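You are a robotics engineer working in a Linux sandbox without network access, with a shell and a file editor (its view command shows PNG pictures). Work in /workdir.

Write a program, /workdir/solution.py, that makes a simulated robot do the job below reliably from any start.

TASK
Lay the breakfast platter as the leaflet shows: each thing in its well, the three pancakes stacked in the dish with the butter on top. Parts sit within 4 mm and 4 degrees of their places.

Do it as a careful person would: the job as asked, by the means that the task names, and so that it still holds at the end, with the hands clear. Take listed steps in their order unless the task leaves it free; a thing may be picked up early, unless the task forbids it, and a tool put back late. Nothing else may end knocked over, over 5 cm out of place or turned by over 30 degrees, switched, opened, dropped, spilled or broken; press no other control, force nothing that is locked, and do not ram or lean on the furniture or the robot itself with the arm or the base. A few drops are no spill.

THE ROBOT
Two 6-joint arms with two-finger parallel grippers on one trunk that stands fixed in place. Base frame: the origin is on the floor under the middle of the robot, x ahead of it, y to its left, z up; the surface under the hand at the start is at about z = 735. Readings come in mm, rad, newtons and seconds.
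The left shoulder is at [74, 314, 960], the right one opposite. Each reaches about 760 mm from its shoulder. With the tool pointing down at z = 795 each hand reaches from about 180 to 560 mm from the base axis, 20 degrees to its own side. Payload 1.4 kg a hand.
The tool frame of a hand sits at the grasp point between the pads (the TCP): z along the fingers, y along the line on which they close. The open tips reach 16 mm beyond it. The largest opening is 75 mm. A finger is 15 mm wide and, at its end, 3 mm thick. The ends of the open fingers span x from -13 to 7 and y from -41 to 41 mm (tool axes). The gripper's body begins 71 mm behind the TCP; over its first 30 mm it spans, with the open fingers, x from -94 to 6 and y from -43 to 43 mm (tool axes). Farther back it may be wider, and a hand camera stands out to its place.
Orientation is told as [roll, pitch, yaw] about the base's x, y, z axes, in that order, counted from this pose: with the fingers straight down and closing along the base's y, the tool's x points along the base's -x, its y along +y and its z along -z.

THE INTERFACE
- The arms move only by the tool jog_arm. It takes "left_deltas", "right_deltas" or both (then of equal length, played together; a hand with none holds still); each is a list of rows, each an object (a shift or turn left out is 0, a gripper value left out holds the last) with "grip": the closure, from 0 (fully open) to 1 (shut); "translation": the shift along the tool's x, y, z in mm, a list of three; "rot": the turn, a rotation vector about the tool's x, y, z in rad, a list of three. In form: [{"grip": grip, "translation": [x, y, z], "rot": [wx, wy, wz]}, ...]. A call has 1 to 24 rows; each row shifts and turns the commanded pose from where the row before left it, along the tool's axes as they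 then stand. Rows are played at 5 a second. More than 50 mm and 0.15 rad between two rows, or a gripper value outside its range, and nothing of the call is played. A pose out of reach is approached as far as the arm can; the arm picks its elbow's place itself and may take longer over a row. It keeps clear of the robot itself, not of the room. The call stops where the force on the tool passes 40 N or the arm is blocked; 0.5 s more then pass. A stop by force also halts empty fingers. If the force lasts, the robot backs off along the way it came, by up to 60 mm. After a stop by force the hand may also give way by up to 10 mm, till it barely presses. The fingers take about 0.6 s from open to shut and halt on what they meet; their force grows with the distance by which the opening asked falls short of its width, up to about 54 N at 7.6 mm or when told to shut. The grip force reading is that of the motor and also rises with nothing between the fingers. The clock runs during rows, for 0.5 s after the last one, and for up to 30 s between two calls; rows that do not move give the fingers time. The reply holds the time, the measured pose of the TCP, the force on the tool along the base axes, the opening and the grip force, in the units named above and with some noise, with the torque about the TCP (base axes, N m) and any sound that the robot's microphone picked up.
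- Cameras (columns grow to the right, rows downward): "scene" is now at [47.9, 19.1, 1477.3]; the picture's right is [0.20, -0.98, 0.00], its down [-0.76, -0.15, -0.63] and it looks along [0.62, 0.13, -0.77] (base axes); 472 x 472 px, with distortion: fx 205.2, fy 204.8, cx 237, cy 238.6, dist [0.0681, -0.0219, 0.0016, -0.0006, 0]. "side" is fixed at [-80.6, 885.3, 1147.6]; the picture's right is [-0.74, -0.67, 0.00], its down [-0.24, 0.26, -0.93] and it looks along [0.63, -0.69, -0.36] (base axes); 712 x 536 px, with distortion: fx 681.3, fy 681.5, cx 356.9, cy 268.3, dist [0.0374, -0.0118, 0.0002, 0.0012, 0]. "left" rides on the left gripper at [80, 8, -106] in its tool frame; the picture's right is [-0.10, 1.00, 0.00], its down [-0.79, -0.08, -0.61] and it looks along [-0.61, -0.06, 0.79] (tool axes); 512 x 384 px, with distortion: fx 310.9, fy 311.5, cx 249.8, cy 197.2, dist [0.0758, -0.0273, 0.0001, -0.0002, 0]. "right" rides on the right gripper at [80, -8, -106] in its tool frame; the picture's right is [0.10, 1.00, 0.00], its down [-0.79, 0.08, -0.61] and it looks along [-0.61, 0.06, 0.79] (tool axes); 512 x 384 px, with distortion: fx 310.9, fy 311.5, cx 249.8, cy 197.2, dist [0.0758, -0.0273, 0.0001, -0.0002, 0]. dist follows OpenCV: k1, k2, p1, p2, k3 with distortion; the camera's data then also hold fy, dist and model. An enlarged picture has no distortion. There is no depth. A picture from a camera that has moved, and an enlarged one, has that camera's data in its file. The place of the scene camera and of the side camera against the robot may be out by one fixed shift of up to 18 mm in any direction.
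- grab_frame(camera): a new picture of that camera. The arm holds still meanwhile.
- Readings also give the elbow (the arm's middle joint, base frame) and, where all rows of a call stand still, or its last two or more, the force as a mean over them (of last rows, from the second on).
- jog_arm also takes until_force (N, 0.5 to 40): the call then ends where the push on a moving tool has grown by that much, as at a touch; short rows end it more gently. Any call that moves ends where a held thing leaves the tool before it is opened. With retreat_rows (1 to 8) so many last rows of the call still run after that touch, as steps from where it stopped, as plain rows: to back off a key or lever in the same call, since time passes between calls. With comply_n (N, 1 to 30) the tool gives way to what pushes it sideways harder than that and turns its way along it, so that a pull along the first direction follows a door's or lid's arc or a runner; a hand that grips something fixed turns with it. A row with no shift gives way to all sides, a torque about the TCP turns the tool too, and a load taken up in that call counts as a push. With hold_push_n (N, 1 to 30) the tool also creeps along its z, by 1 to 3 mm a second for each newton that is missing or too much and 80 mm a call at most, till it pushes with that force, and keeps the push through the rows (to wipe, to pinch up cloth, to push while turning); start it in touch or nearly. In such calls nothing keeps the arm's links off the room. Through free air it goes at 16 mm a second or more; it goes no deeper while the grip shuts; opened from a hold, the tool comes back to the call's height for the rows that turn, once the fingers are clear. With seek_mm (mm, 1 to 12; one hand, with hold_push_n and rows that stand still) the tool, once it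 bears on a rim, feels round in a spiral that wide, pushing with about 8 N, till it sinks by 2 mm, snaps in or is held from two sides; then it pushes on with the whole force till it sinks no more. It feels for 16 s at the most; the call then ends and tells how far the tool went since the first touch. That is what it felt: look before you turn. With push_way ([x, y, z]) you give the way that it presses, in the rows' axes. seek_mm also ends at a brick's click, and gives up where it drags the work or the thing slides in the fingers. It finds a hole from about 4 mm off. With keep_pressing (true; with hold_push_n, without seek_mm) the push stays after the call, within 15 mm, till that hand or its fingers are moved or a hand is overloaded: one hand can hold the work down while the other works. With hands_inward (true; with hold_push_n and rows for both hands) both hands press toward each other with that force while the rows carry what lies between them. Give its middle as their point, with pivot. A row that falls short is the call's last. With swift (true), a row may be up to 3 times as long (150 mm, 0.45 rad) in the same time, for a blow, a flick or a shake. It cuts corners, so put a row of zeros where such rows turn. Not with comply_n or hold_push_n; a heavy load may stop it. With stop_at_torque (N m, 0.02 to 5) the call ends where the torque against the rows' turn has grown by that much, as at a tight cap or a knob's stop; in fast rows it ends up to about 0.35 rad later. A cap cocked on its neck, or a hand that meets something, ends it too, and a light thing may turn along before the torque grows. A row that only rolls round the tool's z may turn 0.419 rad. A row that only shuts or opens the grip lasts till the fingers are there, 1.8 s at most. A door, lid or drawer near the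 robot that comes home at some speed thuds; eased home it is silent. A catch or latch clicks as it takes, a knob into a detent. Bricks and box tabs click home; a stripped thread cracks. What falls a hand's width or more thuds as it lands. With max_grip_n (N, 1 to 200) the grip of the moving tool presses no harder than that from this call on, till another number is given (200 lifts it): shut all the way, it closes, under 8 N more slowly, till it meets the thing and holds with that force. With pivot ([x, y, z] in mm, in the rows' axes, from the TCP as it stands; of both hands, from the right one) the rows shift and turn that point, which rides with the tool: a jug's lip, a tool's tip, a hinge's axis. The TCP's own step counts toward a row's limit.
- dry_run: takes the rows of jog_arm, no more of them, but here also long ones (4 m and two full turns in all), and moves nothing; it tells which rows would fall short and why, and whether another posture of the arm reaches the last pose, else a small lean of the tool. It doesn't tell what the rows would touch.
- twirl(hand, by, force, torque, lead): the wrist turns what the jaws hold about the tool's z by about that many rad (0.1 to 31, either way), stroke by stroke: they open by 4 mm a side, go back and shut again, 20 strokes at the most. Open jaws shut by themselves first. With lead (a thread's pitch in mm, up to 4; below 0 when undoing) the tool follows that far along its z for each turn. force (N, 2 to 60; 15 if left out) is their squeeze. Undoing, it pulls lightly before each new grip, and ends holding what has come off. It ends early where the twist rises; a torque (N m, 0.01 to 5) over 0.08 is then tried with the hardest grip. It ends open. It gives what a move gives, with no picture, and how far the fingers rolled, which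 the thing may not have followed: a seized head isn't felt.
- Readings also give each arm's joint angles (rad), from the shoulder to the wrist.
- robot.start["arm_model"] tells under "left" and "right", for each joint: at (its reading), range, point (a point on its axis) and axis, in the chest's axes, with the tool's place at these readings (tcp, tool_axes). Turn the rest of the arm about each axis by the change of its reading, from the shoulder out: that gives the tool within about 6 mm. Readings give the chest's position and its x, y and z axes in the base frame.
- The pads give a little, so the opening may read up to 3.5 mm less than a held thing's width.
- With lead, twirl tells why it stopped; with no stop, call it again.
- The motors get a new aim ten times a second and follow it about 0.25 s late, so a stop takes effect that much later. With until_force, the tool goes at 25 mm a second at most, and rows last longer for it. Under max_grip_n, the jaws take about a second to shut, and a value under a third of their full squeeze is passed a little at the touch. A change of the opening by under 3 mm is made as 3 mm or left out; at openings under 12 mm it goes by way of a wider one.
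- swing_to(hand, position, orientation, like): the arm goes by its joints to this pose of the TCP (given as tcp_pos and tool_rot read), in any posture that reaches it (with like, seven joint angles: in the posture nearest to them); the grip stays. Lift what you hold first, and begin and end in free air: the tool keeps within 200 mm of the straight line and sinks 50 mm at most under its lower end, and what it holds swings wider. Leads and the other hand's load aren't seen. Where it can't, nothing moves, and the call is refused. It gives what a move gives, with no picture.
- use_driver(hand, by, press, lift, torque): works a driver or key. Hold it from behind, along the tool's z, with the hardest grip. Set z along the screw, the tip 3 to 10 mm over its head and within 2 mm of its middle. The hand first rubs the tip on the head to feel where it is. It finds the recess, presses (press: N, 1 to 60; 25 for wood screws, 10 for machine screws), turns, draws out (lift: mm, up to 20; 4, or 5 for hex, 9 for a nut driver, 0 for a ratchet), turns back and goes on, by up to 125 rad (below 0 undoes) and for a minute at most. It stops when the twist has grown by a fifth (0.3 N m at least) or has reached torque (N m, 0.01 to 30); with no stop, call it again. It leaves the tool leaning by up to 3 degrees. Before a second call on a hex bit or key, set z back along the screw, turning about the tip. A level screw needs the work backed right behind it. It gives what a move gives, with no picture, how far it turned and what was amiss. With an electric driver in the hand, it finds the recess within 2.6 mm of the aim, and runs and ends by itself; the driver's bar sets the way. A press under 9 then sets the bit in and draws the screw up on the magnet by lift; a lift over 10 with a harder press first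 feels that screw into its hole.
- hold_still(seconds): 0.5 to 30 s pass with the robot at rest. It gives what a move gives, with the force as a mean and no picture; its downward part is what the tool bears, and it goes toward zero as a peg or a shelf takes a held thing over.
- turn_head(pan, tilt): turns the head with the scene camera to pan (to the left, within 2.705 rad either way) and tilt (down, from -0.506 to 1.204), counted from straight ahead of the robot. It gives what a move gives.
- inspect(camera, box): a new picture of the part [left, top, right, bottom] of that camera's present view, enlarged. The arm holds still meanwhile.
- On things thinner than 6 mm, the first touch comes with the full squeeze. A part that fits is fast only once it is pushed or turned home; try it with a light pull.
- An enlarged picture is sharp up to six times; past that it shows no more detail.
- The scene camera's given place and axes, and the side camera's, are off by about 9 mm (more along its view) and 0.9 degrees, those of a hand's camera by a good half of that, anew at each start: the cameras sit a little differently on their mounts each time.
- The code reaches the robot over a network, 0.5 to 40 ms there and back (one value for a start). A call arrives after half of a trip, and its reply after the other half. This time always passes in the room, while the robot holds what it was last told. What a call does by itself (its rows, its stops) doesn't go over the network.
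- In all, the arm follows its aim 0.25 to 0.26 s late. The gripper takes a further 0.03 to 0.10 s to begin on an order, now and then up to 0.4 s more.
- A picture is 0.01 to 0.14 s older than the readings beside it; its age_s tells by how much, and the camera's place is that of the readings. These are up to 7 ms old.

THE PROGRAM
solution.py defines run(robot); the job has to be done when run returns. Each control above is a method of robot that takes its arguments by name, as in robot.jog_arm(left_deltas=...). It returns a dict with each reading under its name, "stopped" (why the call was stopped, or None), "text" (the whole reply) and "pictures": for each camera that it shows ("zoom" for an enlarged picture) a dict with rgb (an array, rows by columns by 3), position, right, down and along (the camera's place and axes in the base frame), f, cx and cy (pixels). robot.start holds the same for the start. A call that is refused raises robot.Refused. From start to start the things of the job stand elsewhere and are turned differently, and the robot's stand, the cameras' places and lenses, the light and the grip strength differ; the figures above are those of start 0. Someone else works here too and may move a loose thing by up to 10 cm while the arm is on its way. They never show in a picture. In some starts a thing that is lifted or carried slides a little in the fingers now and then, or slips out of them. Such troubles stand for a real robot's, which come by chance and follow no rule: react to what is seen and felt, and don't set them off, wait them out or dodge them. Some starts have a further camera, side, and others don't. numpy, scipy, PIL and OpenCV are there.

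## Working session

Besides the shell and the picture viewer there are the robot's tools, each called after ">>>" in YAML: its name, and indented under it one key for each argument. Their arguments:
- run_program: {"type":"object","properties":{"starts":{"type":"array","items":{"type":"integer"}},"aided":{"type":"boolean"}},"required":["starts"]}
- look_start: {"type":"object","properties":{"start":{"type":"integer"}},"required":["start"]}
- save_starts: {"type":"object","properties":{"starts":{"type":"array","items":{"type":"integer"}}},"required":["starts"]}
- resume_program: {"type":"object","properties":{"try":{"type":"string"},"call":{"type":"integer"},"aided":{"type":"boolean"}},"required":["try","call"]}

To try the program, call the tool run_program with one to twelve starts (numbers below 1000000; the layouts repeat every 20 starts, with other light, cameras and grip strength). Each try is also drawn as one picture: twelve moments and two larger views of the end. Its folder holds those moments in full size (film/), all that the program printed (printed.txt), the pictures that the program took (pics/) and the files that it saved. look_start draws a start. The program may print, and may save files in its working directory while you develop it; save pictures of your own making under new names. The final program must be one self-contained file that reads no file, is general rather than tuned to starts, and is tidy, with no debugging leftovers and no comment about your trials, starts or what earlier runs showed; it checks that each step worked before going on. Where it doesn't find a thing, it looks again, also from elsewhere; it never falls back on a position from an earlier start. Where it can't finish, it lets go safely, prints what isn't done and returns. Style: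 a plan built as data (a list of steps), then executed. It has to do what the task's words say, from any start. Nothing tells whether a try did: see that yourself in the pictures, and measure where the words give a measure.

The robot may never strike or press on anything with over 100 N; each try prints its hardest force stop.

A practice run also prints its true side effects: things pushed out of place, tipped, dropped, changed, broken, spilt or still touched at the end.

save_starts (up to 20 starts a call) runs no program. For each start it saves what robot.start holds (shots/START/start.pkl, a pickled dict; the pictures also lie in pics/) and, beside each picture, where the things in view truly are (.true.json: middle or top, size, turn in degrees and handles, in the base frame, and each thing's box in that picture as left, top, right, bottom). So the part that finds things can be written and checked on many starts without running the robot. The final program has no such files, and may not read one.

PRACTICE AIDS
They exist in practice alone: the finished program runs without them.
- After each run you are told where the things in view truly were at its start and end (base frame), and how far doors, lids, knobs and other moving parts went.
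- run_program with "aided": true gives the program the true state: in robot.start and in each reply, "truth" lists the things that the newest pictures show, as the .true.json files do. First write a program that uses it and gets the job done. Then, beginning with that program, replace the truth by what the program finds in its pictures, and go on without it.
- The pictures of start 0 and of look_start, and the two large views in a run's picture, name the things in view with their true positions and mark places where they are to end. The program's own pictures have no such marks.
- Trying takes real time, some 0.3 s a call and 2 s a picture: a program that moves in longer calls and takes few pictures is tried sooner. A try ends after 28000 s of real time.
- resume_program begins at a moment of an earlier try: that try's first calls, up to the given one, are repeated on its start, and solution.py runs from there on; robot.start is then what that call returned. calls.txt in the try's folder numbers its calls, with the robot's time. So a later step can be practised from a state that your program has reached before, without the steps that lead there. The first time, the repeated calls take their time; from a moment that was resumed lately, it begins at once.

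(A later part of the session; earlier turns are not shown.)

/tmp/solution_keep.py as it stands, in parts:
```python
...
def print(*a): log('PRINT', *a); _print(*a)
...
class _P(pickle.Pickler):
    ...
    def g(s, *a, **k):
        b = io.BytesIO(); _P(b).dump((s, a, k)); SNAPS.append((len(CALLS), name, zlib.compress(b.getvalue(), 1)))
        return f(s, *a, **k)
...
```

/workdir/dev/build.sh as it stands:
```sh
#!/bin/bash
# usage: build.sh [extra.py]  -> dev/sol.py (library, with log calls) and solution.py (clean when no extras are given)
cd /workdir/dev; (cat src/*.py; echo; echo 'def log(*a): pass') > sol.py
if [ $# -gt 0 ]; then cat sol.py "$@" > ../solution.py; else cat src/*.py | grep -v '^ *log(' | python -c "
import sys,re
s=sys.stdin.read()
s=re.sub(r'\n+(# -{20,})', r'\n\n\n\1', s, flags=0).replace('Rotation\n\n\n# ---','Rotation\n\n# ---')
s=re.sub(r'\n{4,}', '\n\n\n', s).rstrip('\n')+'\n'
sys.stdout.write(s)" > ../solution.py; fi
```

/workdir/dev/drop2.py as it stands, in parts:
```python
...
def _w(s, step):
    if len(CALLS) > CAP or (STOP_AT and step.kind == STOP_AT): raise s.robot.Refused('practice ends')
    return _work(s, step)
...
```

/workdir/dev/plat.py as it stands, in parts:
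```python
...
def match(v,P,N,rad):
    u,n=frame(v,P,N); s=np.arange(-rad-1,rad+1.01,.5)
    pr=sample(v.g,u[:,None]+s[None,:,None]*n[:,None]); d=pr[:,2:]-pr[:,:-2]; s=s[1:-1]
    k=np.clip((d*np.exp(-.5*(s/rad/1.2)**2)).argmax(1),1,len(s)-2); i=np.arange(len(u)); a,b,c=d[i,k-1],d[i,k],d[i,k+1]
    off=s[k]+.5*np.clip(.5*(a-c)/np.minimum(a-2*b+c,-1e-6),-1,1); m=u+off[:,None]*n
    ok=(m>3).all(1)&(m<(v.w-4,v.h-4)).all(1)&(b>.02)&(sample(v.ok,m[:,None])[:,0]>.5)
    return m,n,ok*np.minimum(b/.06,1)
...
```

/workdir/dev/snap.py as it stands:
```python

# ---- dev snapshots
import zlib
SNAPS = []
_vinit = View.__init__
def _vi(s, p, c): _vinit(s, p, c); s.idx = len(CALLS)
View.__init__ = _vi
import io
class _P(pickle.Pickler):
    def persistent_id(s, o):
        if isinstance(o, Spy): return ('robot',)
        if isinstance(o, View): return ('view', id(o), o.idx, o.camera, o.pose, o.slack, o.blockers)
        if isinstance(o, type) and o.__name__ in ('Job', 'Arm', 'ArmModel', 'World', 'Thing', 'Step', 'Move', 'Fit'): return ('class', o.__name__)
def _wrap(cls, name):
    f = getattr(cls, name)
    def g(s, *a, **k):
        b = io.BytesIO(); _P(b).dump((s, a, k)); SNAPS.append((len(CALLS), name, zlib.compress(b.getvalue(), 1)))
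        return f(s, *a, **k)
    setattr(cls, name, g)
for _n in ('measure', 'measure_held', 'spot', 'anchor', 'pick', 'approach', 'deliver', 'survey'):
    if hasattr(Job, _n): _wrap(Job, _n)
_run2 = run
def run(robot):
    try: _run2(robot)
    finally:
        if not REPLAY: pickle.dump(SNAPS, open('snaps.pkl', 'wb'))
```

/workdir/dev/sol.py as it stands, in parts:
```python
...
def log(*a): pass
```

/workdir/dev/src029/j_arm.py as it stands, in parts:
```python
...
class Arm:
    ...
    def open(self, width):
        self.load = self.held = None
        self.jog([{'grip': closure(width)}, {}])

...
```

```bash
cd /workdir/dev && sed -i "s/raise s.robot.Refused('practice ends')/raise Trouble('practice ends')/" drop2.py && echo "KEEP = np.array([248.8, 231.1, 1096.4])" >> drop2.py && bash build.sh hook.py snap.py drop2.py && python -c "
import sys; sys.path.insert(0,'/workdir'); import solution"
```

```text
(no output)
```

>>> run_program:
  starts: [93,41,42,46,48,51]
  aided: true

```text
start 93: the program ran to its end; ended at 753 s after 336 calls; force stops 0; side effects: none; picture: runs/032_start93/film.png
truly, at the start (base frame, mm): breakfast platter middle [515.0, 75.0, 742.0], turned -90.0 degrees; blue pancake dish middle [666.0, 456.0, 756.0], turned 16.0 degrees; mini pancake middle [483.0, 461.0, 755.0], turned -79.0 degrees; mini pancake middle [437.0, 305.0, 755.0], turned -103.0 degrees; mini pancake middle [392.0, 470.0, 755.0], turned 164.0 degrees; butter cube middle [463.0, 531.0, 747.0], turned -89.0 degrees; white egg cup middle [514.0, 365.0, 762.0], turned 17.0 degrees; boiled egg middle [652.0, 206.0, 754.0], turned 25.0 degrees; blue coffee cup middle [601.0, -186.0, 772.0], turned -117.0 degrees; corked syrup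 cruet middle [397.0, -347.0, 788.0], turned 85.0 degrees; white jam pot middle [671.0, -366.0, 760.0], turned -15.0 degrees; jam pot lid middle [494.0, -362.0, 756.0], turned 20.0 degrees; rolled red napkin middle [425.0, -170.0, 759.0], turned -87.0 degrees; dessert fork middle [428.0, -230.0, 751.0], turned -85.0 degrees; egg spoon middle [430.0, -286.0, 751.0], turned -89.0 degrees; green prep board middle [495.0, 403.0, 746.0], turned -90.0 degrees
truly, at the end (base frame, mm): breakfast platter middle [515.0, 75.0, 742.0], turned -90.0 degrees; blue pancake dish middle [474.0, 75.0, 758.0], turned 18.0 degrees; mini pancake middle [474.0, 75.0, 787.0], turned 33.0 degrees; mini pancake middle [474.0, 74.0, 763.0], turned -101.0 degrees; mini pancake middle [475.0, 75.0, 811.0], turned -100.0 degrees; butter cube middle [475.0, 77.0, 830.0], turned 90.0 degrees; white egg cup middle [576.0, -59.0, 764.0], turned 61.0 degrees; boiled egg middle [652.0, 206.0, 754.0], turned 25.0 degrees; blue coffee cup middle [601.0, -186.0, 772.0], turned -117.0 degrees; corked syrup cruet middle [589.0, 34.0, 790.0], turned -155.0 degrees; white jam pot middle [588.0, 115.0, 765.0], turned -37.0 degrees; jam pot lid middle [494.0, -362.0, 756.0], turned 20.0 degrees; rolled red napkin middle [425.0, -170.0, 759.0], turned -87.0 degrees; dessert fork middle [428.0, -230.0, 751.0], turned -85.0 degrees; egg spoon middle [430.0, -286.0, 751.0], turned -89.0 degrees; green prep board middle [495.0, 403.0, 746.0], turned -90.0 degrees
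Giving up: practice ends
Not in its place: egg, lid, cup, napkin, spoon, fork

start 41: the program ran to its end; ended at 1680 s after 725 calls; force stops 0; side effects: breakfast pancake0 broken; breakfast pancake1 broken; picture: runs/032_start41/film.png
truly, at the start (base frame, mm): breakfast platter middle [415.0, 25.0, 742.0], turned -90.0 degrees; blue pancake dish middle [497.0, 385.0, 756.0], turned -48.0 degrees; mini pancake middle [347.0, 433.0, 755.0], turned -93.0 degrees; mini pancake middle [336.0, 341.0, 755.0], turned -23.0 degrees; mini pancake middle [261.0, 487.0, 754.0], turned -85.0 degrees; butter cube middle [246.0, 271.0, 750.0], turned 105.0 degrees; white egg cup middle [431.0, 250.0, 762.0], turned 62.0 degrees; boiled egg middle [340.0, 221.0, 763.0], turned 46.0 degrees; blue coffee cup middle [515.0, -236.0, 772.0], turned -122.0 degrees; corked syrup cruet middle [390.0, -387.0, 788.0], turned 31.0 degrees; white jam pot middle [547.0, -414.0, 763.0], turned -60.0 degrees; jam pot lid middle [322.0, -392.0, 756.0], turned 85.0 degrees; rolled red napkin middle [341.0, -206.0, 759.0], turned -92.0 degrees; dessert fork middle [339.0, -266.0, 751.0], turned -90.0 degrees; egg spoon middle [337.0, -322.0, 751.0], turned -94.0 degrees; green prep board middle [381.0, 357.0, 746.0], turned -93.0 degrees
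truly, at the end (base frame, mm): breakfast platter middle [415.0, 25.0, 742.0], turned -90.0 degrees; blue pancake dish middle [375.0, 26.0, 758.0], turned -50.0 degrees; mini pancake middle [375.0, 21.0, 778.0], turned 59.0 degrees; mini pancake middle [374.0, 22.0, 760.0], turned 79.0 degrees; mini pancake middle [374.0, 26.0, 800.0], turned -44.0 degrees; butter cube middle [375.0, 24.0, 819.0], turned -90.0 degrees; white egg cup middle [476.0, -111.0, 764.0], turned 78.0 degrees; boiled egg middle [340.0, 221.0, 763.0], turned 44.0 degrees; blue coffee cup middle [515.0, -236.0, 772.0], turned -122.0 degrees; corked syrup cruet middle [488.0, -17.0, 790.0], turned 47.0 degrees; white jam pot middle [488.0, 64.0, 765.0], turned 27.0 degrees; jam pot lid middle [322.0, -392.0, 756.0], turned 85.0 degrees; rolled red napkin middle [341.0, -206.0, 759.0], turned -92.0 degrees; dessert fork middle [339.0, -266.0, 751.0], turned -90.0 degrees; egg spoon middle [337.0, -322.0, 751.0], turned -94.0 degrees; green prep board middle [381.0, 357.0, 746.0], turned -93.0 degrees
egg cup: practice drop
pancake: the pancake is not where it was
Giving up: practice ends
Not in its place: egg, lid, cup, napkin, spoon, fork

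start 42: the program ran to its end; ended at 1009 s after 428 calls; force stops 0; side effects: breakfast cruet on the floor; picture: runs/032_start42/film.png
truly, at the start (base frame, mm): breakfast platter middle [413.0, 66.0, 742.0], turned -90.0 degrees; blue pancake dish middle [489.0, 510.0, 756.0], turned 67.0 degrees; mini pancake middle [357.0, 477.0, 755.0], turned -90.0 degrees; mini pancake middle [350.0, 385.0, 755.0], turned -20.0 degrees; mini pancake middle [261.0, 503.0, 755.0], turned 27.0 degrees; butter cube middle [270.0, 368.0, 750.0], turned -80.0 degrees; white egg cup middle [458.0, 344.0, 762.0], turned -178.0 degrees; boiled egg middle [580.0, 197.0, 755.0], turned -79.0 degrees; blue coffee cup middle [511.0, -196.0, 772.0], turned 175.0 degrees; corked syrup cruet middle [469.0, -281.0, 788.0], turned -21.0 degrees; white jam pot middle [542.0, -358.0, 763.0], turned 86.0 degrees; jam pot lid middle [304.0, -361.0, 756.0], turned -67.0 degrees; rolled red napkin middle [297.0, -175.0, 759.0], turned -94.0 degrees; dessert fork middle [327.0, -227.0, 751.0], turned -88.0 degrees; egg spoon middle [327.0, -283.0, 751.0], turned -92.0 degrees; green prep board middle [389.0, -255.0, 739.0], turned -90.0 degrees
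truly, at the end (base frame, mm): breakfast platter middle [413.0, 66.0, 742.0], turned -90.0 degrees; blue pancake dish middle [373.0, 66.0, 758.0], turned 65.0 degrees; mini pancake middle [372.0, 67.0, 787.0], turned 33.0 degrees; mini pancake middle [374.0, 66.0, 763.0], turned -17.0 degrees; mini pancake middle [372.0, 66.0, 811.0], turned 92.0 degrees; butter cube middle [373.0, 67.0, 830.0], turned -89.0 degrees; white egg cup middle [475.0, -68.0, 764.0], turned 173.0 degrees; boiled egg middle [580.0, 197.0, 755.0], turned -79.0 degrees; blue coffee cup middle [511.0, -196.0, 772.0], turned 175.0 degrees; corked syrup cruet middle [236.0, -347.0, 21.0], turned 7.0 degrees; white jam pot middle [487.0, 106.0, 765.0], turned 160.0 degrees; jam pot lid middle [304.0, -361.0, 756.0], turned -67.0 degrees; rolled red napkin middle [297.0, -175.0, 759.0], turned -94.0 degrees; dessert fork middle [327.0, -227.0, 751.0], turned -88.0 degrees; egg spoon middle [327.0, -283.0, 751.0], turned -92.0 degrees; green prep board middle [395.0, 403.0, 746.0], turned -90.0 degrees
cruet: practice drop
cruet: the fingers did not close on the cruet as expected
cruet: no way to move the cruet
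cruet: no way to move the cruet
cruet: the fingers did not close on the cruet as expected
cruet: the fingers did not close on the cruet as expected
cruet: the cruet is not where it was
Giving up: practice ends
Not in its place: cruet, egg, lid, cup, napkin, spoon, fork

start 46: the program ran to its end; ended at 2005 s after 840 calls; force stops 0; side effects: breakfast butter on the floor; breakfast pancake0 broken; breakfast pancake2 broken; picture: runs/032_start46/film.png
truly, at the start (base frame, mm): breakfast platter middle [465.0, -25.0, 742.0], turned -90.0 degrees; blue pancake dish middle [601.0, 408.0, 756.0], turned 72.0 degrees; mini pancake middle [414.0, 379.0, 755.0], turned -93.0 degrees; mini pancake middle [400.0, 246.0, 755.0], turned 88.0 degrees; mini pancake middle [295.0, 219.0, 755.0], turned 85.0 degrees; butter cube middle [485.0, 366.0, 750.0], turned 164.0 degrees; white egg cup middle [476.0, 217.0, 762.0], turned -93.0 degrees; boiled egg middle [562.0, 219.0, 774.0], turned -93.0 degrees; blue coffee cup middle [600.0, -291.0, 772.0], turned 16.0 degrees; corked syrup cruet middle [567.0, -373.0, 788.0], turned -90.0 degrees; white jam pot middle [546.0, -450.0, 763.0], turned 120.0 degrees; jam pot lid middle [393.0, -454.0, 756.0], turned -25.0 degrees; rolled red napkin middle [399.0, -242.0, 759.0], turned 92.0 degrees; dessert fork middle [429.0, -299.0, 751.0], turned 87.0 degrees; egg spoon middle [383.0, -381.0, 751.0], turned -92.0 degrees; green prep board middle [445.0, -353.0, 739.0], turned -90.0 degrees
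truly, at the end (base frame, mm): breakfast platter middle [465.0, -25.0, 742.0], turned -90.0 degrees; blue pancake dish middle [426.0, -24.0, 758.0], turned -18.0 degrees; mini pancake middle [398.0, -2.0, 775.0], turned -79.0 degrees; mini pancake middle [443.0, -20.0, 778.0], turned 110.0 degrees; mini pancake middle [396.0, -10.0, 759.0], turned -130.0 degrees; butter cube middle [-907.0, 60.0, 7.0], turned -168.0 degrees; white egg cup middle [526.0, -160.0, 764.0], turned 166.0 degrees; boiled egg middle [562.0, 219.0, 774.0], turned -93.0 degrees; blue coffee cup middle [600.0, -291.0, 772.0], turned 15.0 degrees; corked syrup cruet middle [538.0, -67.0, 790.0], turned -100.0 degrees; white jam pot middle [539.0, 15.0, 765.0], turned 178.0 degrees; jam pot lid middle [393.0, -454.0, 756.0], turned -25.0 degrees; rolled red napkin middle [399.0, -242.0, 759.0], turned 92.0 degrees; dessert fork middle [429.0, -299.0, 751.0], turned 86.0 degrees; egg spoon middle [383.0, -381.0, 751.0], turned -92.0 degrees; green prep board middle [445.0, -353.0, 739.0], turned -90.0 degrees
egg cup: the left arm stopped: stopped in row 11 (left hand): the held thing left the tool; the commanded pose is now the measured one
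egg cup: practice drop
pancake: the pancake is nowhere to be seen
pancake: the fingers did not close on the pancake as expected
pancake: the fingers did not close on the pancake as expected
pancake: the pancake cannot be put there the way it is held
pancake: the pancake is not where it was
pancake: the fingers did not get down around the pancake
pancake: the pancake is not where it was
pancake: the pancake is not where it was
pancake: the pancake is not where it was
Giving up: practice ends
Not in its place: pancake, pancake, pancake, butter, egg, lid, cup, napkin, spoon, fork

start 48: the program ran to its end; ended at 1407 s after 583 calls; force stops 0; side effects: breakfast cruet on the floor; beater whisk0 was pushed out of place; beater rack was pushed out of place; beater whisk1 was pushed out of place; picture: runs/032_start48/film.png
truly, at the start (base frame, mm): breakfast platter middle [465.0, 75.0, 742.0], turned -90.0 degrees; blue pancake dish middle [587.0, 493.0, 756.0], turned 103.0 degrees; mini pancake middle [417.0, 500.0, 755.0], turned 46.0 degrees; mini pancake middle [400.0, 385.0, 755.0], turned -20.0 degrees; mini pancake middle [305.0, 407.0, 755.0], turned 155.0 degrees; butter cube middle [271.0, 310.0, 747.0], turned 1.0 degrees; white egg cup middle [437.0, 307.0, 762.0], turned -130.0 degrees; boiled egg middle [327.0, 244.0, 762.0], turned -114.0 degrees; blue coffee cup middle [573.0, -162.0, 772.0], turned -85.0 degrees; corked syrup cruet middle [569.0, -308.0, 788.0], turned -5.0 degrees; white jam pot middle [503.0, -383.0, 760.0], turned -145.0 degrees; jam pot lid middle [391.0, -376.0, 754.0], turned -164.0 degrees; rolled red napkin middle [371.0, -158.0, 759.0], turned -92.0 degrees; dessert fork middle [369.0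, -218.0, 751.0], turned -90.0 degrees; egg spoon middle [367.0, -274.0, 751.0], turned -94.0 degrees; green prep board middle [445.0, 403.0, 746.0], turned -90.0 degrees
truly, at the end (base frame, mm): breakfast platter middle [465.0, 75.0, 742.0], turned -90.0 degrees; blue pancake dish middle [424.0, 75.0, 758.0], turned -52.0 degrees; mini pancake middle [424.0, 77.0, 811.0], turned 29.0 degrees; mini pancake middle [424.0, 75.0, 763.0], turned -28.0 degrees; mini pancake middle [424.0, 75.0, 787.0], turned 152.0 degrees; butter cube middle [426.0, 74.0, 830.0], turned 91.0 degrees; white egg cup middle [527.0, -59.0, 764.0], turned -165.0 degrees; boiled egg middle [327.0, 244.0, 762.0], turned -114.0 degrees; blue coffee cup middle [573.0, -162.0, 772.0], turned -85.0 degrees; corked syrup cruet middle [708.0, 506.0, 21.0], turned 3.0 degrees; white jam pot middle [538.0, 115.0, 765.0], turned -4.0 degrees; jam pot lid middle [391.0, -376.0, 754.0], turned -164.0 degrees; rolled red napkin middle [371.0, -158.0, 760.0], turned -92.0 degrees; dessert fork middle [369.0, -218.0, 751.0], turned -90.0 degrees; egg spoon middle [366.0, -274.0, 751.0], turned -94.0 degrees; green prep board middle [445.0, 403.0, 746.0], turned -90.0 degrees
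cruet: practice drop
cruet: the fingers did not get down around the cruet
cruet: no steady view of the cruet
cruet: the right arm stopped: stopped in row 4 (right hand): the held thing left the tool; the commanded pose is now the measured one
cruet: the fingers did not get down around the cruet
cruet: the cruet is not where it was
cruet: no way to move the cruet
cruet: no way to move the cruet
Giving up: practice ends
Not in its place: cruet, egg, lid, cup, napkin, spoon, fork

start 51: the program ran to its end; ended at 1064 s after 481 calls; force stops 0; side effects: none; picture: runs/032_start51/film.png
truly, at the start (base frame, mm): breakfast platter middle [469.0, 119.0, 742.0], turned -88.0 degrees; blue pancake dish middle [666.0, 501.0, 756.0], turned -176.0 degrees; mini pancake middle [520.0, 567.0, 755.0], turned -50.0 degrees; mini pancake middle [460.0, 431.0, 755.0], turned -20.0 degrees; mini pancake middle [428.0, 576.0, 753.0], turned -137.0 degrees; butter cube middle [361.0, 546.0, 750.0], turned 29.0 degrees; white egg cup middle [438.0, 350.0, 762.0], turned 40.0 degrees; boiled egg middle [565.0, 384.0, 770.0], turned 139.0 degrees; blue coffee cup middle [616.0, -165.0, 772.0], turned 172.0 degrees; corked syrup cruet middle [643.0, -276.0, 788.0], turned 21.0 degrees; white jam pot middle [565.0, -315.0, 763.0], turned -75.0 degrees; jam pot lid middle [394.0, -317.0, 756.0], turned -85.0 degrees; rolled red napkin middle [429.0, -118.0, 759.0], turned -93.0 degrees; dessert fork middle [426.0, -178.0, 751.0], turned -91.0 degrees; egg spoon middle [423.0, -234.0, 751.0], turned -95.0 degrees; green prep board middle [486.0, -209.0, 739.0], turned -93.0 degrees
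truly, at the end (base frame, mm): breakfast platter middle [469.0, 119.0, 742.0], turned -88.0 degrees; blue pancake dish middle [428.0, 118.0, 758.0], turned -83.0 degrees; mini pancake middle [429.0, 117.0, 811.0], turned 13.0 degrees; mini pancake middle [429.0, 117.0, 763.0], turned 86.0 degrees; mini pancake middle [428.0, 117.0, 787.0], turned 15.0 degrees; butter cube middle [429.0, 116.0, 830.0], turned -88.0 degrees; white egg cup middle [533.0, -14.0, 764.0], turned -52.0 degrees; boiled egg middle [565.0, 384.0, 770.0], turned 139.0 degrees; blue coffee cup middle [616.0, -165.0, 772.0], turned 172.0 degrees; corked syrup cruet middle [543.0, 78.0, 790.0], turned 18.0 degrees; white jam pot middle [541.0, 160.0, 765.0], turned -102.0 degrees; jam pot lid middle [394.0, -317.0, 756.0], turned -85.0 degrees; rolled red napkin middle [429.0, -118.0, 760.0], turned -93.0 degrees; dessert fork middle [426.0, -178.0, 751.0], turned -91.0 degrees; egg spoon middle [423.0, -234.0, 751.0], turned -95.0 degrees; green prep board middle [505.0, 450.0, 746.0], turned -90.0 degrees
egg cup: practice drop
Giving up: practice ends
Not in its place: egg, lid, cup, napkin, spoon, fork
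```

```bash
cd /workdir/dev && cat brief.py | head -30 | cut -c1-200; grep -n 'practice drop' ../runs/032_start41/log.txt | head -1; awk '/practice drop/{f=1} f' ../runs/032_start41/log.txt | grep -v 'anchor\|settle\|option\|above\|opened\|cost\|platter?' | sed 's/ m[0-9.,]* s/ s/; s/  */ /g' | cut -c1-125 | head -90
```

```text
"""python brief.py 019_2 : one line per move"""
import sys,re,glob
for d in sorted(glob.glob(f'/workdir/runs/{sys.argv[1].replace("_","_start")}' + ('' if '_' in sys.argv[1] else '*'))):
    print('==',d.split('/')[-1]); cur=''
    for l in open(d+'/log.txt'):
        l=l.rstrip(); m=re.match(r'\[(\d+)\] (.*)',l)
        if not m: print(l); continue
        i,t=m.groups()
        if t.startswith('pick'):
            if cur: print(cur)
            w=re.match(r'pick (.*) (left|right) (\S+) (True|False) tilt (\S+) open (\S+) miss (\[.*\]) opening (\S+)',t)
            cur='%s %s %s c%.1f %s t%.0f'%(i,w[1],w[2][0],float(w[3]),'' if w[4]=='True' else 'via',float(w[5]))
        elif t.startswith('down'): cur+=' d%s'%re.findall(r'-?\d+\.\d*',t)[2]
        elif t.startswith('error'):
            v=[float(x) for x in re.findall(r'-?\d+\.\d*',t)]; cur+=' E(%.1f %.1f %.1f|%.1f)'%tuple(v[:4]) if max(map(abs,v[:3]))<20 else ' E-'
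        elif t.startswith(('PRINT','missing','end')): cur+='\n   '+i+' '+t[:110]
    print(cur)
146:[224] PRINT practice drop egg cup [382.4  77.9 901.1]
[224] PRINT practice drop egg cup [382.4 77.9 901.1]
[224] PRINT egg cup: practice drop
[233] confirm butter p[383.7 42. 830.6] z[-0. 0. 1.] g0.57 s1.00 [0.2 2.2 0. ] -0.19
[235] measure butter p[384.1 29.7 831.8] z[-0.11 -0.06 0.99] g1.00 s1.00
[237] measure butter p[383.9 29.3 830.7] z[-0. 0. 1.] g1.00 s1.00,1.00
[237] confirm pancake p[384.6 38.2 810.6] z[0. 0. 1.] g0.43 s0.98 [ 0.2 -0.9 0. ] -0.23
[239] measure pancake p[384.8 28.6 811.1] z[-0. 0. 1.] g0.84 s1.00
[241] measure pancake p[384.9 28.5 810.9] z[-0. 0. 1.] g0.82 s1.00,0.86
[241] confirm cruet p[ 399.4 -370.4 787.9] z[-0. -0. 1.] g0.84 s1.00 [ 0. 0.2 -0. ] 0.13
[241] confirm pancake p[384.7 36.1 786.8] z[-0. -0. 1.] g0.50 s0.51 [ 0.1 -4. -0. ] 0.01
[243] measure pancake p[385.4 35.2 787. ] z[ 0. -0. 1.] g0.52 s0.67
[245] measure pancake p[384.9 26.8 787. ] z[ 0. -0. 1.] g0.73 s0.47,0.45
[245] confirm cup p[ 529.8 -211.8 772.4] z[-0. 0. 1.] g0.94 s1.00 [-0. 0. -0.] -0.02
[245] confirm pot p[ 554.7 -397.2 763.4] z[ 0.07 -0.06 1. ] g0.89 s1.00 [-0.1 0.1 -0. ] -0.01
[245] confirm pancake p[386.1 38.3 763.1] z[-0. -0. 1.] g0.19 s0.47 [ 1.7 -2.9 0. ] -0.19
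[248] measure pancake p[383.4 36.9 763. ] z[ 0. -0. 1.] g0.07 s0.51
[248] missing pancake p[383.6 37.1 763. ] z[-0. -0. 1.] g0.09 s0.52
[248] confirm napkin p[ 350.7 -189.6 759. ] z[ 1. -0.05 -0.01] g0.81 s0.99 [-0. -0.4 -0. ] -0.65
[248] confirm dish p[383.5 41.8 758.9] z[-0. 0. 1.] g0.93 s0.96 [-0.1 -0.2 0. ] 0.23
[248] confirm lid p[ 331. -376.2 756.9] z[ 0.02 -0.02 1. ] g1.00 s1.00 [-0. 0.1 -0. ] 0.07
[248] confirm egg p[353. 238.8 756.4] z[ 0.69 -0.14 -0.71] g1.00 s1.00 [ 0. -0. -0.] -0.14
[248] confirm spoon p[ 346.2 -305.4 751. ] z[-0. -0. 1.] g0.91 s1.00 [0.1 0. 0. ] 0.02
[248] confirm fork p[ 347.9 -249.8 750.8] z[0.01 0. 1. ] g0.97 s1.00 [-0. 0. -0.] -0.04
[248] spot egg cup p[379.7 77. 763.7] z[ 0. -0. 1.] g0.97 s0.79
[248] spot pancake p[361.5 27. 852.6] z[0.1 0.02 0.99] g0.82 s1.00
[250] measure pancake p[363.8 26.3 847.7] z[-0.15 -0.35 0.92] g0.63 s1.00,1.00
[253] measure pancake p[367.9 28.5 856.8] z[-0.5 -0.54 0.68] g0.44 s1.00,1.00,1.00
[253] missing pancake p[368.5 27.9 861.1] z[-0.49 -0.49 0.72] g0.46 s1.00
[253] PRINT pancake: the pancake is not where it was
[258] measure butter p[383.7 29.3 830.9] z[0. 0. 1.] g1.00 s1.00,1.00,1.00
[268] pick butter left False tilt 0.01 open 44.20 miss [-0.3 -0.6 -0.6] opening 20.60 5.20
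[272] held butter p[257.9 41.1 781.3] z[-0.01 -0. 1. ] g1.00 s0.62 [-0.4 0. 0.4] [ 0.2 0.1 -0.2]
[280] down [ 0.4 -0.7 0.7] 0
[284] measure butter p[254. 42.4 742.9] z[-0. -0. 1.] g1.00 s1.00
[284] error pancake [ 0.7 -14.3 24. ] 0.01
[287] measure pancake p[384.2 29. 811.1] z[ 0. -0. 1.] g0.77 s1.00,1.00,1.00
[297] pick pancake left False tilt 0.02 open 75.00 miss [-0.7 -0.1 1.4] opening 49.30 2.40
[300] held pancake p[263.2 222.5 784.3] z[-0.02 -0.05 1. ] g0.87 s0.93 [ 1.8 -0.5 -0. ] [-0. 3.3 -0.1]
[307] down [-1. 0.2 0.6] 0
[311] measure pancake p[266. 220.9 746.1] z[ 0.01 -0.02 1. ] g0.85 s1.00
[311] error pancake [ 0.7 -14.3 24. ] 0.01
[313] measure egg cup p[376.1 76.5 770.7] z[ 0. -0.01 1. ] g0.89 s0.99,0.94
[323] pick egg cup left False tilt 6.53 open 64.00 miss [ 0.5 -0.5 0.5] opening 40.20 26.50
[326] held egg cup p[265.1 0.7 792.8] z[-0. 0.01 1. ] g0.77 s0.92 [-0. 0.1 0.1] [-0.2 -0.5 0. ]
[332] down [-0.2 0.6 -1. ] 0
[336] measure egg cup p[264.6 0.9 754.2] z[-0. 0. 1.] g0.87 s1.00
[336] error pancake [ 0.7 -14.3 24. ] 0.01
[338] measure pancake p[394.1 26.4 763.6] z[ 0. -0.01 1. ] g0.62 s1.00
[342] measure pancake p[377.3 41. 763. ] z[0. 0. 1.] g0.65 s1.00
[348] pick pancake right True tilt 7.00 open 75.00 miss [-0. 1. 0.3] opening 47.90 3.80
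[351] held pancake p[382.2 42.3 801.5] z[ 0.12 -0.21 0.97] g0.68 s0.89 [ 0.1 -2.4 -3.3] [ -0.4 -14.5 -0.1]
[354] held pancake p[383.9 40.3 802.6] z[-0.01 0.01 1. ] g0.52 s0.87 [-0.5 -0.5 -0.2] [-0.1 0. -0.1]
[356] held pancake p[384.5 41.8 771.4] z[-0. 0. 1.] g0.51 s0.88 [ 0.3 -0.2 -0.1] [ 0. -0.1 -0. ]
[360] down [-0.1 -0.6 1.1] 0
[364] measure pancake p[384.8 52.7 763. ] z[ 0. -0. 1.] g0.64 s1.00
[367] measure pancake p[382. 57. 765.2] z[-0. -0.01 1. ] g0.67 s1.00,1.00
[367] error pancake [-2.2 15.9 2.2] 0.54
[372] measure pancake p[383.5 53.6 763.9] z[-0. 0. 1.] g0.53 s1.00,1.00,1.00
[386] pick pancake left True tilt 0.05 open 75.00 miss [-0. -0.8 1.3] opening 46.90 7.40
[390] held pancake p[382.4 35.7 802.5] z[0.02 0.04 1. ] g0.64 s0.93 [ 4.5 -0.3 0.1] [ 0.1 1.8 -0.1]
[392] held pancake p[385.3 41.5 771. ] z[-0.01 -0.02 1. ] g0.68 s0.93 [ 0.6 -0.2 0.2] [-0.2 -1.4 -0. ]
[396] down [ 0.1 0.4 -0.6] 0.00
[400] measure pancake p[383.2 41.5 763. ] z[ 0. -0. 1.] g0.52 s1.00
[404] measure pancake p[382.8 42. 762.9] z[0. 0. 1.] g0.59 s1.00,1.00
[404] error pancake [-1.4 0.9 -0.1] 0.03
[406] measure pancake p[265.7 219.3 746.1] z[ 0.01 -0.02 1. ] g0.91 s1.00,1.00
[414] pick pancake left True tilt 1.23 open 75.00 miss [-0.2 0.1 0.4] opening 49.70 2.40
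[417] held pancake p[382.6 47. 824.9] z[ 0.01 -0.01 1. ] g0.89 s0.88 [ 0.3 -0.2 0.2] [ 0.5 -0. -0.1]
[419] held pancake p[387.1 42.4 805.9] z[ 0. -0. 1.] g0.86 s0.90 [-0.3 0.3 -3. ] [ 0.2 -0. -0. ]
[439] down [-2.6 4.3 -2.2] 0.00
[443] measure pancake p[380.5 41.1 787. ] z[0. 0. 1.] g0.49 s1.00
[447] measure pancake p[374. 42.1 793.6] z[0.03 0.21 0.98] g0.58 s1.00,1.00
[447] error pancake [-10.2 1. 6.6] 12.24
[450] measure pancake p[363. 42.9 789.5] z[ 0.07 -0.01 1. ] g0.79 s1.00
[456] pick pancake left True tilt 8.01 open 75.00 miss [-1.1 0.3 -0.7] opening 47.90 6.60
[459] held pancake p[383.6 42.6 815.7] z[-0. -0.22 0.98] g0.69 s0.91 [1.8 0.5 9.4] [-0.2 13.1 0. ]
[461] held pancake p[383.5 43.2 823.1] z[ 0. -0.03 1. ] g0.56 s0.90 [0.1 0.2 0.1] [-0.1 1.1 0. ]
[463] held pancake p[382.1 40.6 793.1] z[0. 0.02 1. ] g0.66 s0.91 [ 0.1 -0.1 -0.1] [ 0.1 -1.7 0. ]
[466] down [ 0.7 -0.6 0.6] 0.00
[470] measure pancake p[385.9 38.2 787. ] z[-0. -0. 1.] g0.65 s1.00
[473] measure pancake p[378.6 35.3 786.9] z[ 0. -0. 1.] g0.53 s1.00,1.00
[473] error pancake [-5.6 -5.8 -0.1] 0.02
[477] measure pancake p[382.4 43.4 787. ] z[-0. 0. 1.] g0.67 s1.00
[477] error pancake [-1.8 2.3 -0. ] 0.01
[485] confirm cruet p[ 399.3 -370.3 787.9] z[-0. 0. 1.] g0.87 s1.00 [-0.1 0.2 -0. ] -0.16
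[485] confirm pancake p[383.2 43.8 787. ] z[-0. 0. 1.] g0.38 s1.00 [0.8 0.4 0. ] 0.25
[487] measure pancake p[382.7 50.3 787.2] z[0. 0. 1.] g0.71 s1.00
[491] measure pancake p[384.5 50.3 787.4] z[-0. -0. 1.] g0.57 s1.00,1.00
[491] confirm cup p[ 529.8 -211.7 772.4] z[-0. 0. 1.] g0.95 s1.00 [-0.1 0.1 -0. ] -0.02
[491] confirm pot p[ 554.6 -397.1 763.4] z[ 0.07 -0.06 1. ] g0.89 s1.00 [-0.2 0.2 -0. ] -0.04
```

```bash
cd /workdir/dev && f() { awk '/practice drop/{f=1} f' ../runs/032_start$1/log.txt | grep -v 'anchor\|settle\|option\|above\|opened\|cost\|platter?\|confirm\|error\|spot cruet None' | sed 's/ m[0-9.,]* s/ s/; s/  */ /g' | cut -c1-110 | head -$2; }; f 46 22; echo; f 42 26; echo; f 48 22
```

```text
[245] PRINT practice drop egg cup [462.8 -41.5 899.3]
[245] PRINT egg cup: practice drop
[258] measure butter p[413.7 -25.8 830.3] z[-0. -0. 1.] g0.03 s1.00
[258] missing butter p[414. -29.4 830.7] z[0. 0. 1.] g0.02 s1.00
[260] measure pancake p[419.6 -27.9 811. ] z[0. 0. 1.] g0.35 s1.00
[260] missing pancake p[419.2 -29.8 824.2] z[-0.24 -0.58 0.78] g0.40 s1.00
[262] measure pancake p[421.4 -33.5 787. ] z[ 0. -0. 1.] g0.38 s1.00
[262] missing pancake p[421. -32.6 797. ] z[-0.42 -0.25 0.87] g0.40 s1.00
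[264] measure pancake p[414.6 -33.4 762.9] z[0. 0. 1.] g0.54 s1.00
[267] measure pancake p[414.2 -33.3 762.7] z[-0. 0. 1.] g0.54 s1.00,1.00
[267] spot egg cup p[438.8 -29.4 798.9] z[-0.32 -0.06 0.95] g0.79 s1.00
[267] spot pancake p[295.6 -27. 747.4] z[ 0.01 -0. 1. ] g0.73 s1.00
[267] spot pancake p[373.2 -26.8 789.3] z[-0.15 0.42 0.89] g0.16 s1.00
[267] spot butter p[ 279. -459.2 758.2] z[-0.17 -0.69 0.71] g0.15 s1.00
[271] measure egg cup p[455.3 -31.1 780.3] z[-0.55 -0.04 0.84] g0.91 s1.00,1.00
[283] pick egg cup right False tilt 12.39 open 64.00 miss [0.1 0.9 0.5] opening 39.90 27.00
[286] held egg cup p[296.7 -83.4 790.9] z[0. 0. 1.] g0.94 s0.90 [0.6 0.3 0. ] [-0.2 0.2 -0.1]
[298] down [-4.7 -1.8 -2.6] 0
[302] measure egg cup p[300.7 -80.9 753.9] z[0. 0. 1.] g0.88 s1.00
[305] measure pancake p[294.8 -27.6 746.5] z[-0.11 -0.16 0.98] g0.80 s1.00,1.00
[307] measure pancake p[295.8 -29. 748. ] z[-0.41 -0.4 0.82] g0.72 s1.00,0.99,0.88
[316] pick pancake right True tilt 5.91 open 75.00 miss [-0.2 0.3 -0. ] opening 49.30 2.90

[252] PRINT practice drop cruet [330.9 76.8 926.5]
[252] PRINT cruet: practice drop
[261] spot cruet p[659.4 622.8 781. ] z[-0.67 0.1 0.73] g0.51 s1.00
[263] measure cruet p[656.9 627.4 778.9] z[-0.74 0.18 0.65] g0.56 s1.00,0.93
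[273] pick cruet left True tilt 62.86 open 59.60 miss [ 0.6 -0.5 -0.2] opening 0.00 41.60
[273] PRINT cruet: the fingers did not close on the cruet as expected
[277] measure cruet p[663.6 637.8 774.1] z[-0.76 0.36 0.55] g0.56 s1.00
[279] measure cruet p[734.5 636.2 756.6] z[-0.74 0.67 -0. ] g0.26 s1.00
[279] PRINT cruet: no way to move the cruet
[288] spot cruet p[ 675.8 -453.9 780.1] z[-0. -0.01 1. ] g0.32 s1.00
[291] spot cruet p[698.4 661. 756.4] z[ 0.01 1. -0.01] g0.69 s1.00
[291] PRINT cruet: no way to move the cruet
[301] spot cruet p[ 698.9 -469.8 755.9] z[ 0.95 -0.3 -0. ] g0.40 s1.00
[304] spot cruet p[688.7 665.6 755.8] z[-0.26 0.97 -0. ] g0.57 s1.00
[306] spot cruet p[477.1 546. 762. ] z[ 0.99 -0.05 0.15] g0.33 s1.00
[310] spot cruet p[500.6 678.7 780. ] z[-0. -0.01 1. ] g0.50 s0.96
[314] spot cruet p[558. 220.8 830.5] z[0.21 0.16 0.97] g0.54 s0.68
[318] spot cruet p[560.6 354.5 761.1] z[-0.12 0.98 -0.17] g0.27 s1.00
[320] spot cruet p[202.4 458.8 763. ] z[0.03 0.98 0.2 ] g0.48 s1.00
[323] spot cruet p[456.3 97.7 767. ] z[-0.69 -0.71 -0.13] g0.52 s0.72
[326] spot cruet p[307. 210.7 769.9] z[ 0.04 -0.98 -0.21] g0.69 s0.55
[329] measure cruet p[313.3 208.5 770.8] z[-0.02 -0.99 -0.1 ] g0.56 s0.57,1.00
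[335] pick cruet left False tilt 6.66 open 63.60 miss [ 0.2 -0.5 1. ] opening 0.00 32.60
[335] PRINT cruet: the fingers did not close on the cruet as expected
[340] measure cruet p[309.9 202.9 778.8] z[ 0. -0.78 -0.63] g0.48 s0.93
[347] pick cruet left False tilt 3.48 open 63.60 miss [0.6 0.8 0.1] opening 0.00 31.50

[281] PRINT practice drop cruet [419.2 58.2 923.8]
[281] PRINT cruet: practice drop
[293] measure butter p[454.8 100.2 834.9] z[-0.49 0.01 0.87] g0.95 s1.00
[297] measure butter p[452.2 100.6 830.8] z[ 0.01 -0.01 1. ] g0.86 s1.00,1.00
[300] measure pancake p[446.2 92.7 811.1] z[0. 0. 1.] g0.91 s0.89
[304] measure pancake p[446.4 92.8 810.8] z[0. 0. 1.] g0.93 s0.89,0.88
[304] spot cruet p[ 745.1 -458.8 755.9] z[ 0.83 -0.56 0. ] g0.36 s1.00
[308] spot cruet p[420.7 159.6 765. ] z[ 1. 0.01 -0.06] g0.31 s0.67
[310] spot cruet p[478.5 14. 772.7] z[-0.98 -0.09 -0.16] g0.30 s0.90
[312] spot cruet p[376.2 31.6 773. ] z[-0.26 0.96 0.06] g0.43 s0.95
[314] spot cruet p[425.6 169.6 767.8] z[ 0.96 0.27 -0.04] g0.45 s0.91
[316] spot cruet p[406.5 151.1 760.8] z[ 0.96 0.26 -0.14] g0.51 s0.74
[318] spot cruet p[534.9 71.2 782.7] z[-0.56 0.7 0.44] g0.46 s0.63
[320] spot cruet p[ 729.7 -471.3 755.8] z[ 0.49 -0.87 0. ] g0.69 s0.48
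[322] measure butter p[453. 100.5 831. ] z[-0.02 -0.01 1. ] g0.84 s1.00,1.00,1.00
[328] pick butter left False tilt 0.96 open 44.20 miss [ 0.4 -0.2 0.1] opening 20.70 4.80
[332] held butter p[310.4 84.9 780.6] z[0. 0.32 0.95] g0.95 s0.58 [ 0.9 -0.4 2.6] [ -0. -18.1 -0. ]
[334] held butter p[310. 86.3 775.7] z[0. 0.01 1. ] g0.94 s0.59 [-0. -0.1 0.3] [ 0.1 -0.9 -0.2]
[339] down [-0.5 -0.1 -1.6] 0
[343] measure butter p[311.3 85.4 742.5] z[0. 0. 1.] g0.83 s1.00
[346] measure pancake p[446.1 92.7 810.8] z[0. 0. 1.] g0.83 s1.00,1.00,1.00
[355] pick pancake left True tilt 0.06 open 75.00 miss [1. 0.4 0.3] opening 49.50 3.00
```

```bash
cd /workdir/dev && diff -rq src src031; python - <<'EOF'
import glob,re,collections,numpy as np
G=collections.defaultdict(list)
for d in sorted(glob.glob('/workdir/runs/029_*'))+['/workdir/runs/032_start93','/workdir/runs/032_start51']:
    for l in open(d+'/log.txt'):
        m=re.match(r'\[\d+\] measure (.*) p\[(.*?)\] .* g(\S+) m(\S+) s(\S+)',l)
        if m: G[m[1]].append(float(m[3]))
for k,v in G.items(): print(k,len(v),np.sort(v)[:7],np.median(v))
EOF
```

```text
dish 30 [0.9  0.92 0.93 0.93 0.94 0.95 0.95] 0.97
pancake 101 [0.69 0.69 0.75 0.78 0.79 0.79 0.8 ] 0.89
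butter 53 [0.61 0.63 0.63 0.67 0.68 0.69 0.7 ] 1.0
egg cup 34 [0.81 0.82 0.82 0.82 0.82 0.82 0.82] 0.9
cruet 36 [0.77 0.78 0.78 0.79 0.82 0.82 0.82] 0.9
pot 35 [0.84 0.86 0.86 0.86 0.87 0.87 0.87] 0.91
egg 84 [0.76 0.79 0.83 0.83 0.84 0.85 0.85] 0.94
lid 27 [0.73 0.79 0.8  0.8  0.85 0.86 0.86] 0.93
cup 25 [0.84 0.89 0.89 0.89 0.9  0.9  0.91] 0.95
napkin 25 [0.79 0.8  0.82 0.83 0.84 0.85 0.85] 0.92
spoon 41 [0.67 0.67 0.77 0.82 0.83 0.84 0.84] 0.91
fork 32 [0.61 0.64 0.64 0.72 0.77 0.79 0.79] 0.92
```

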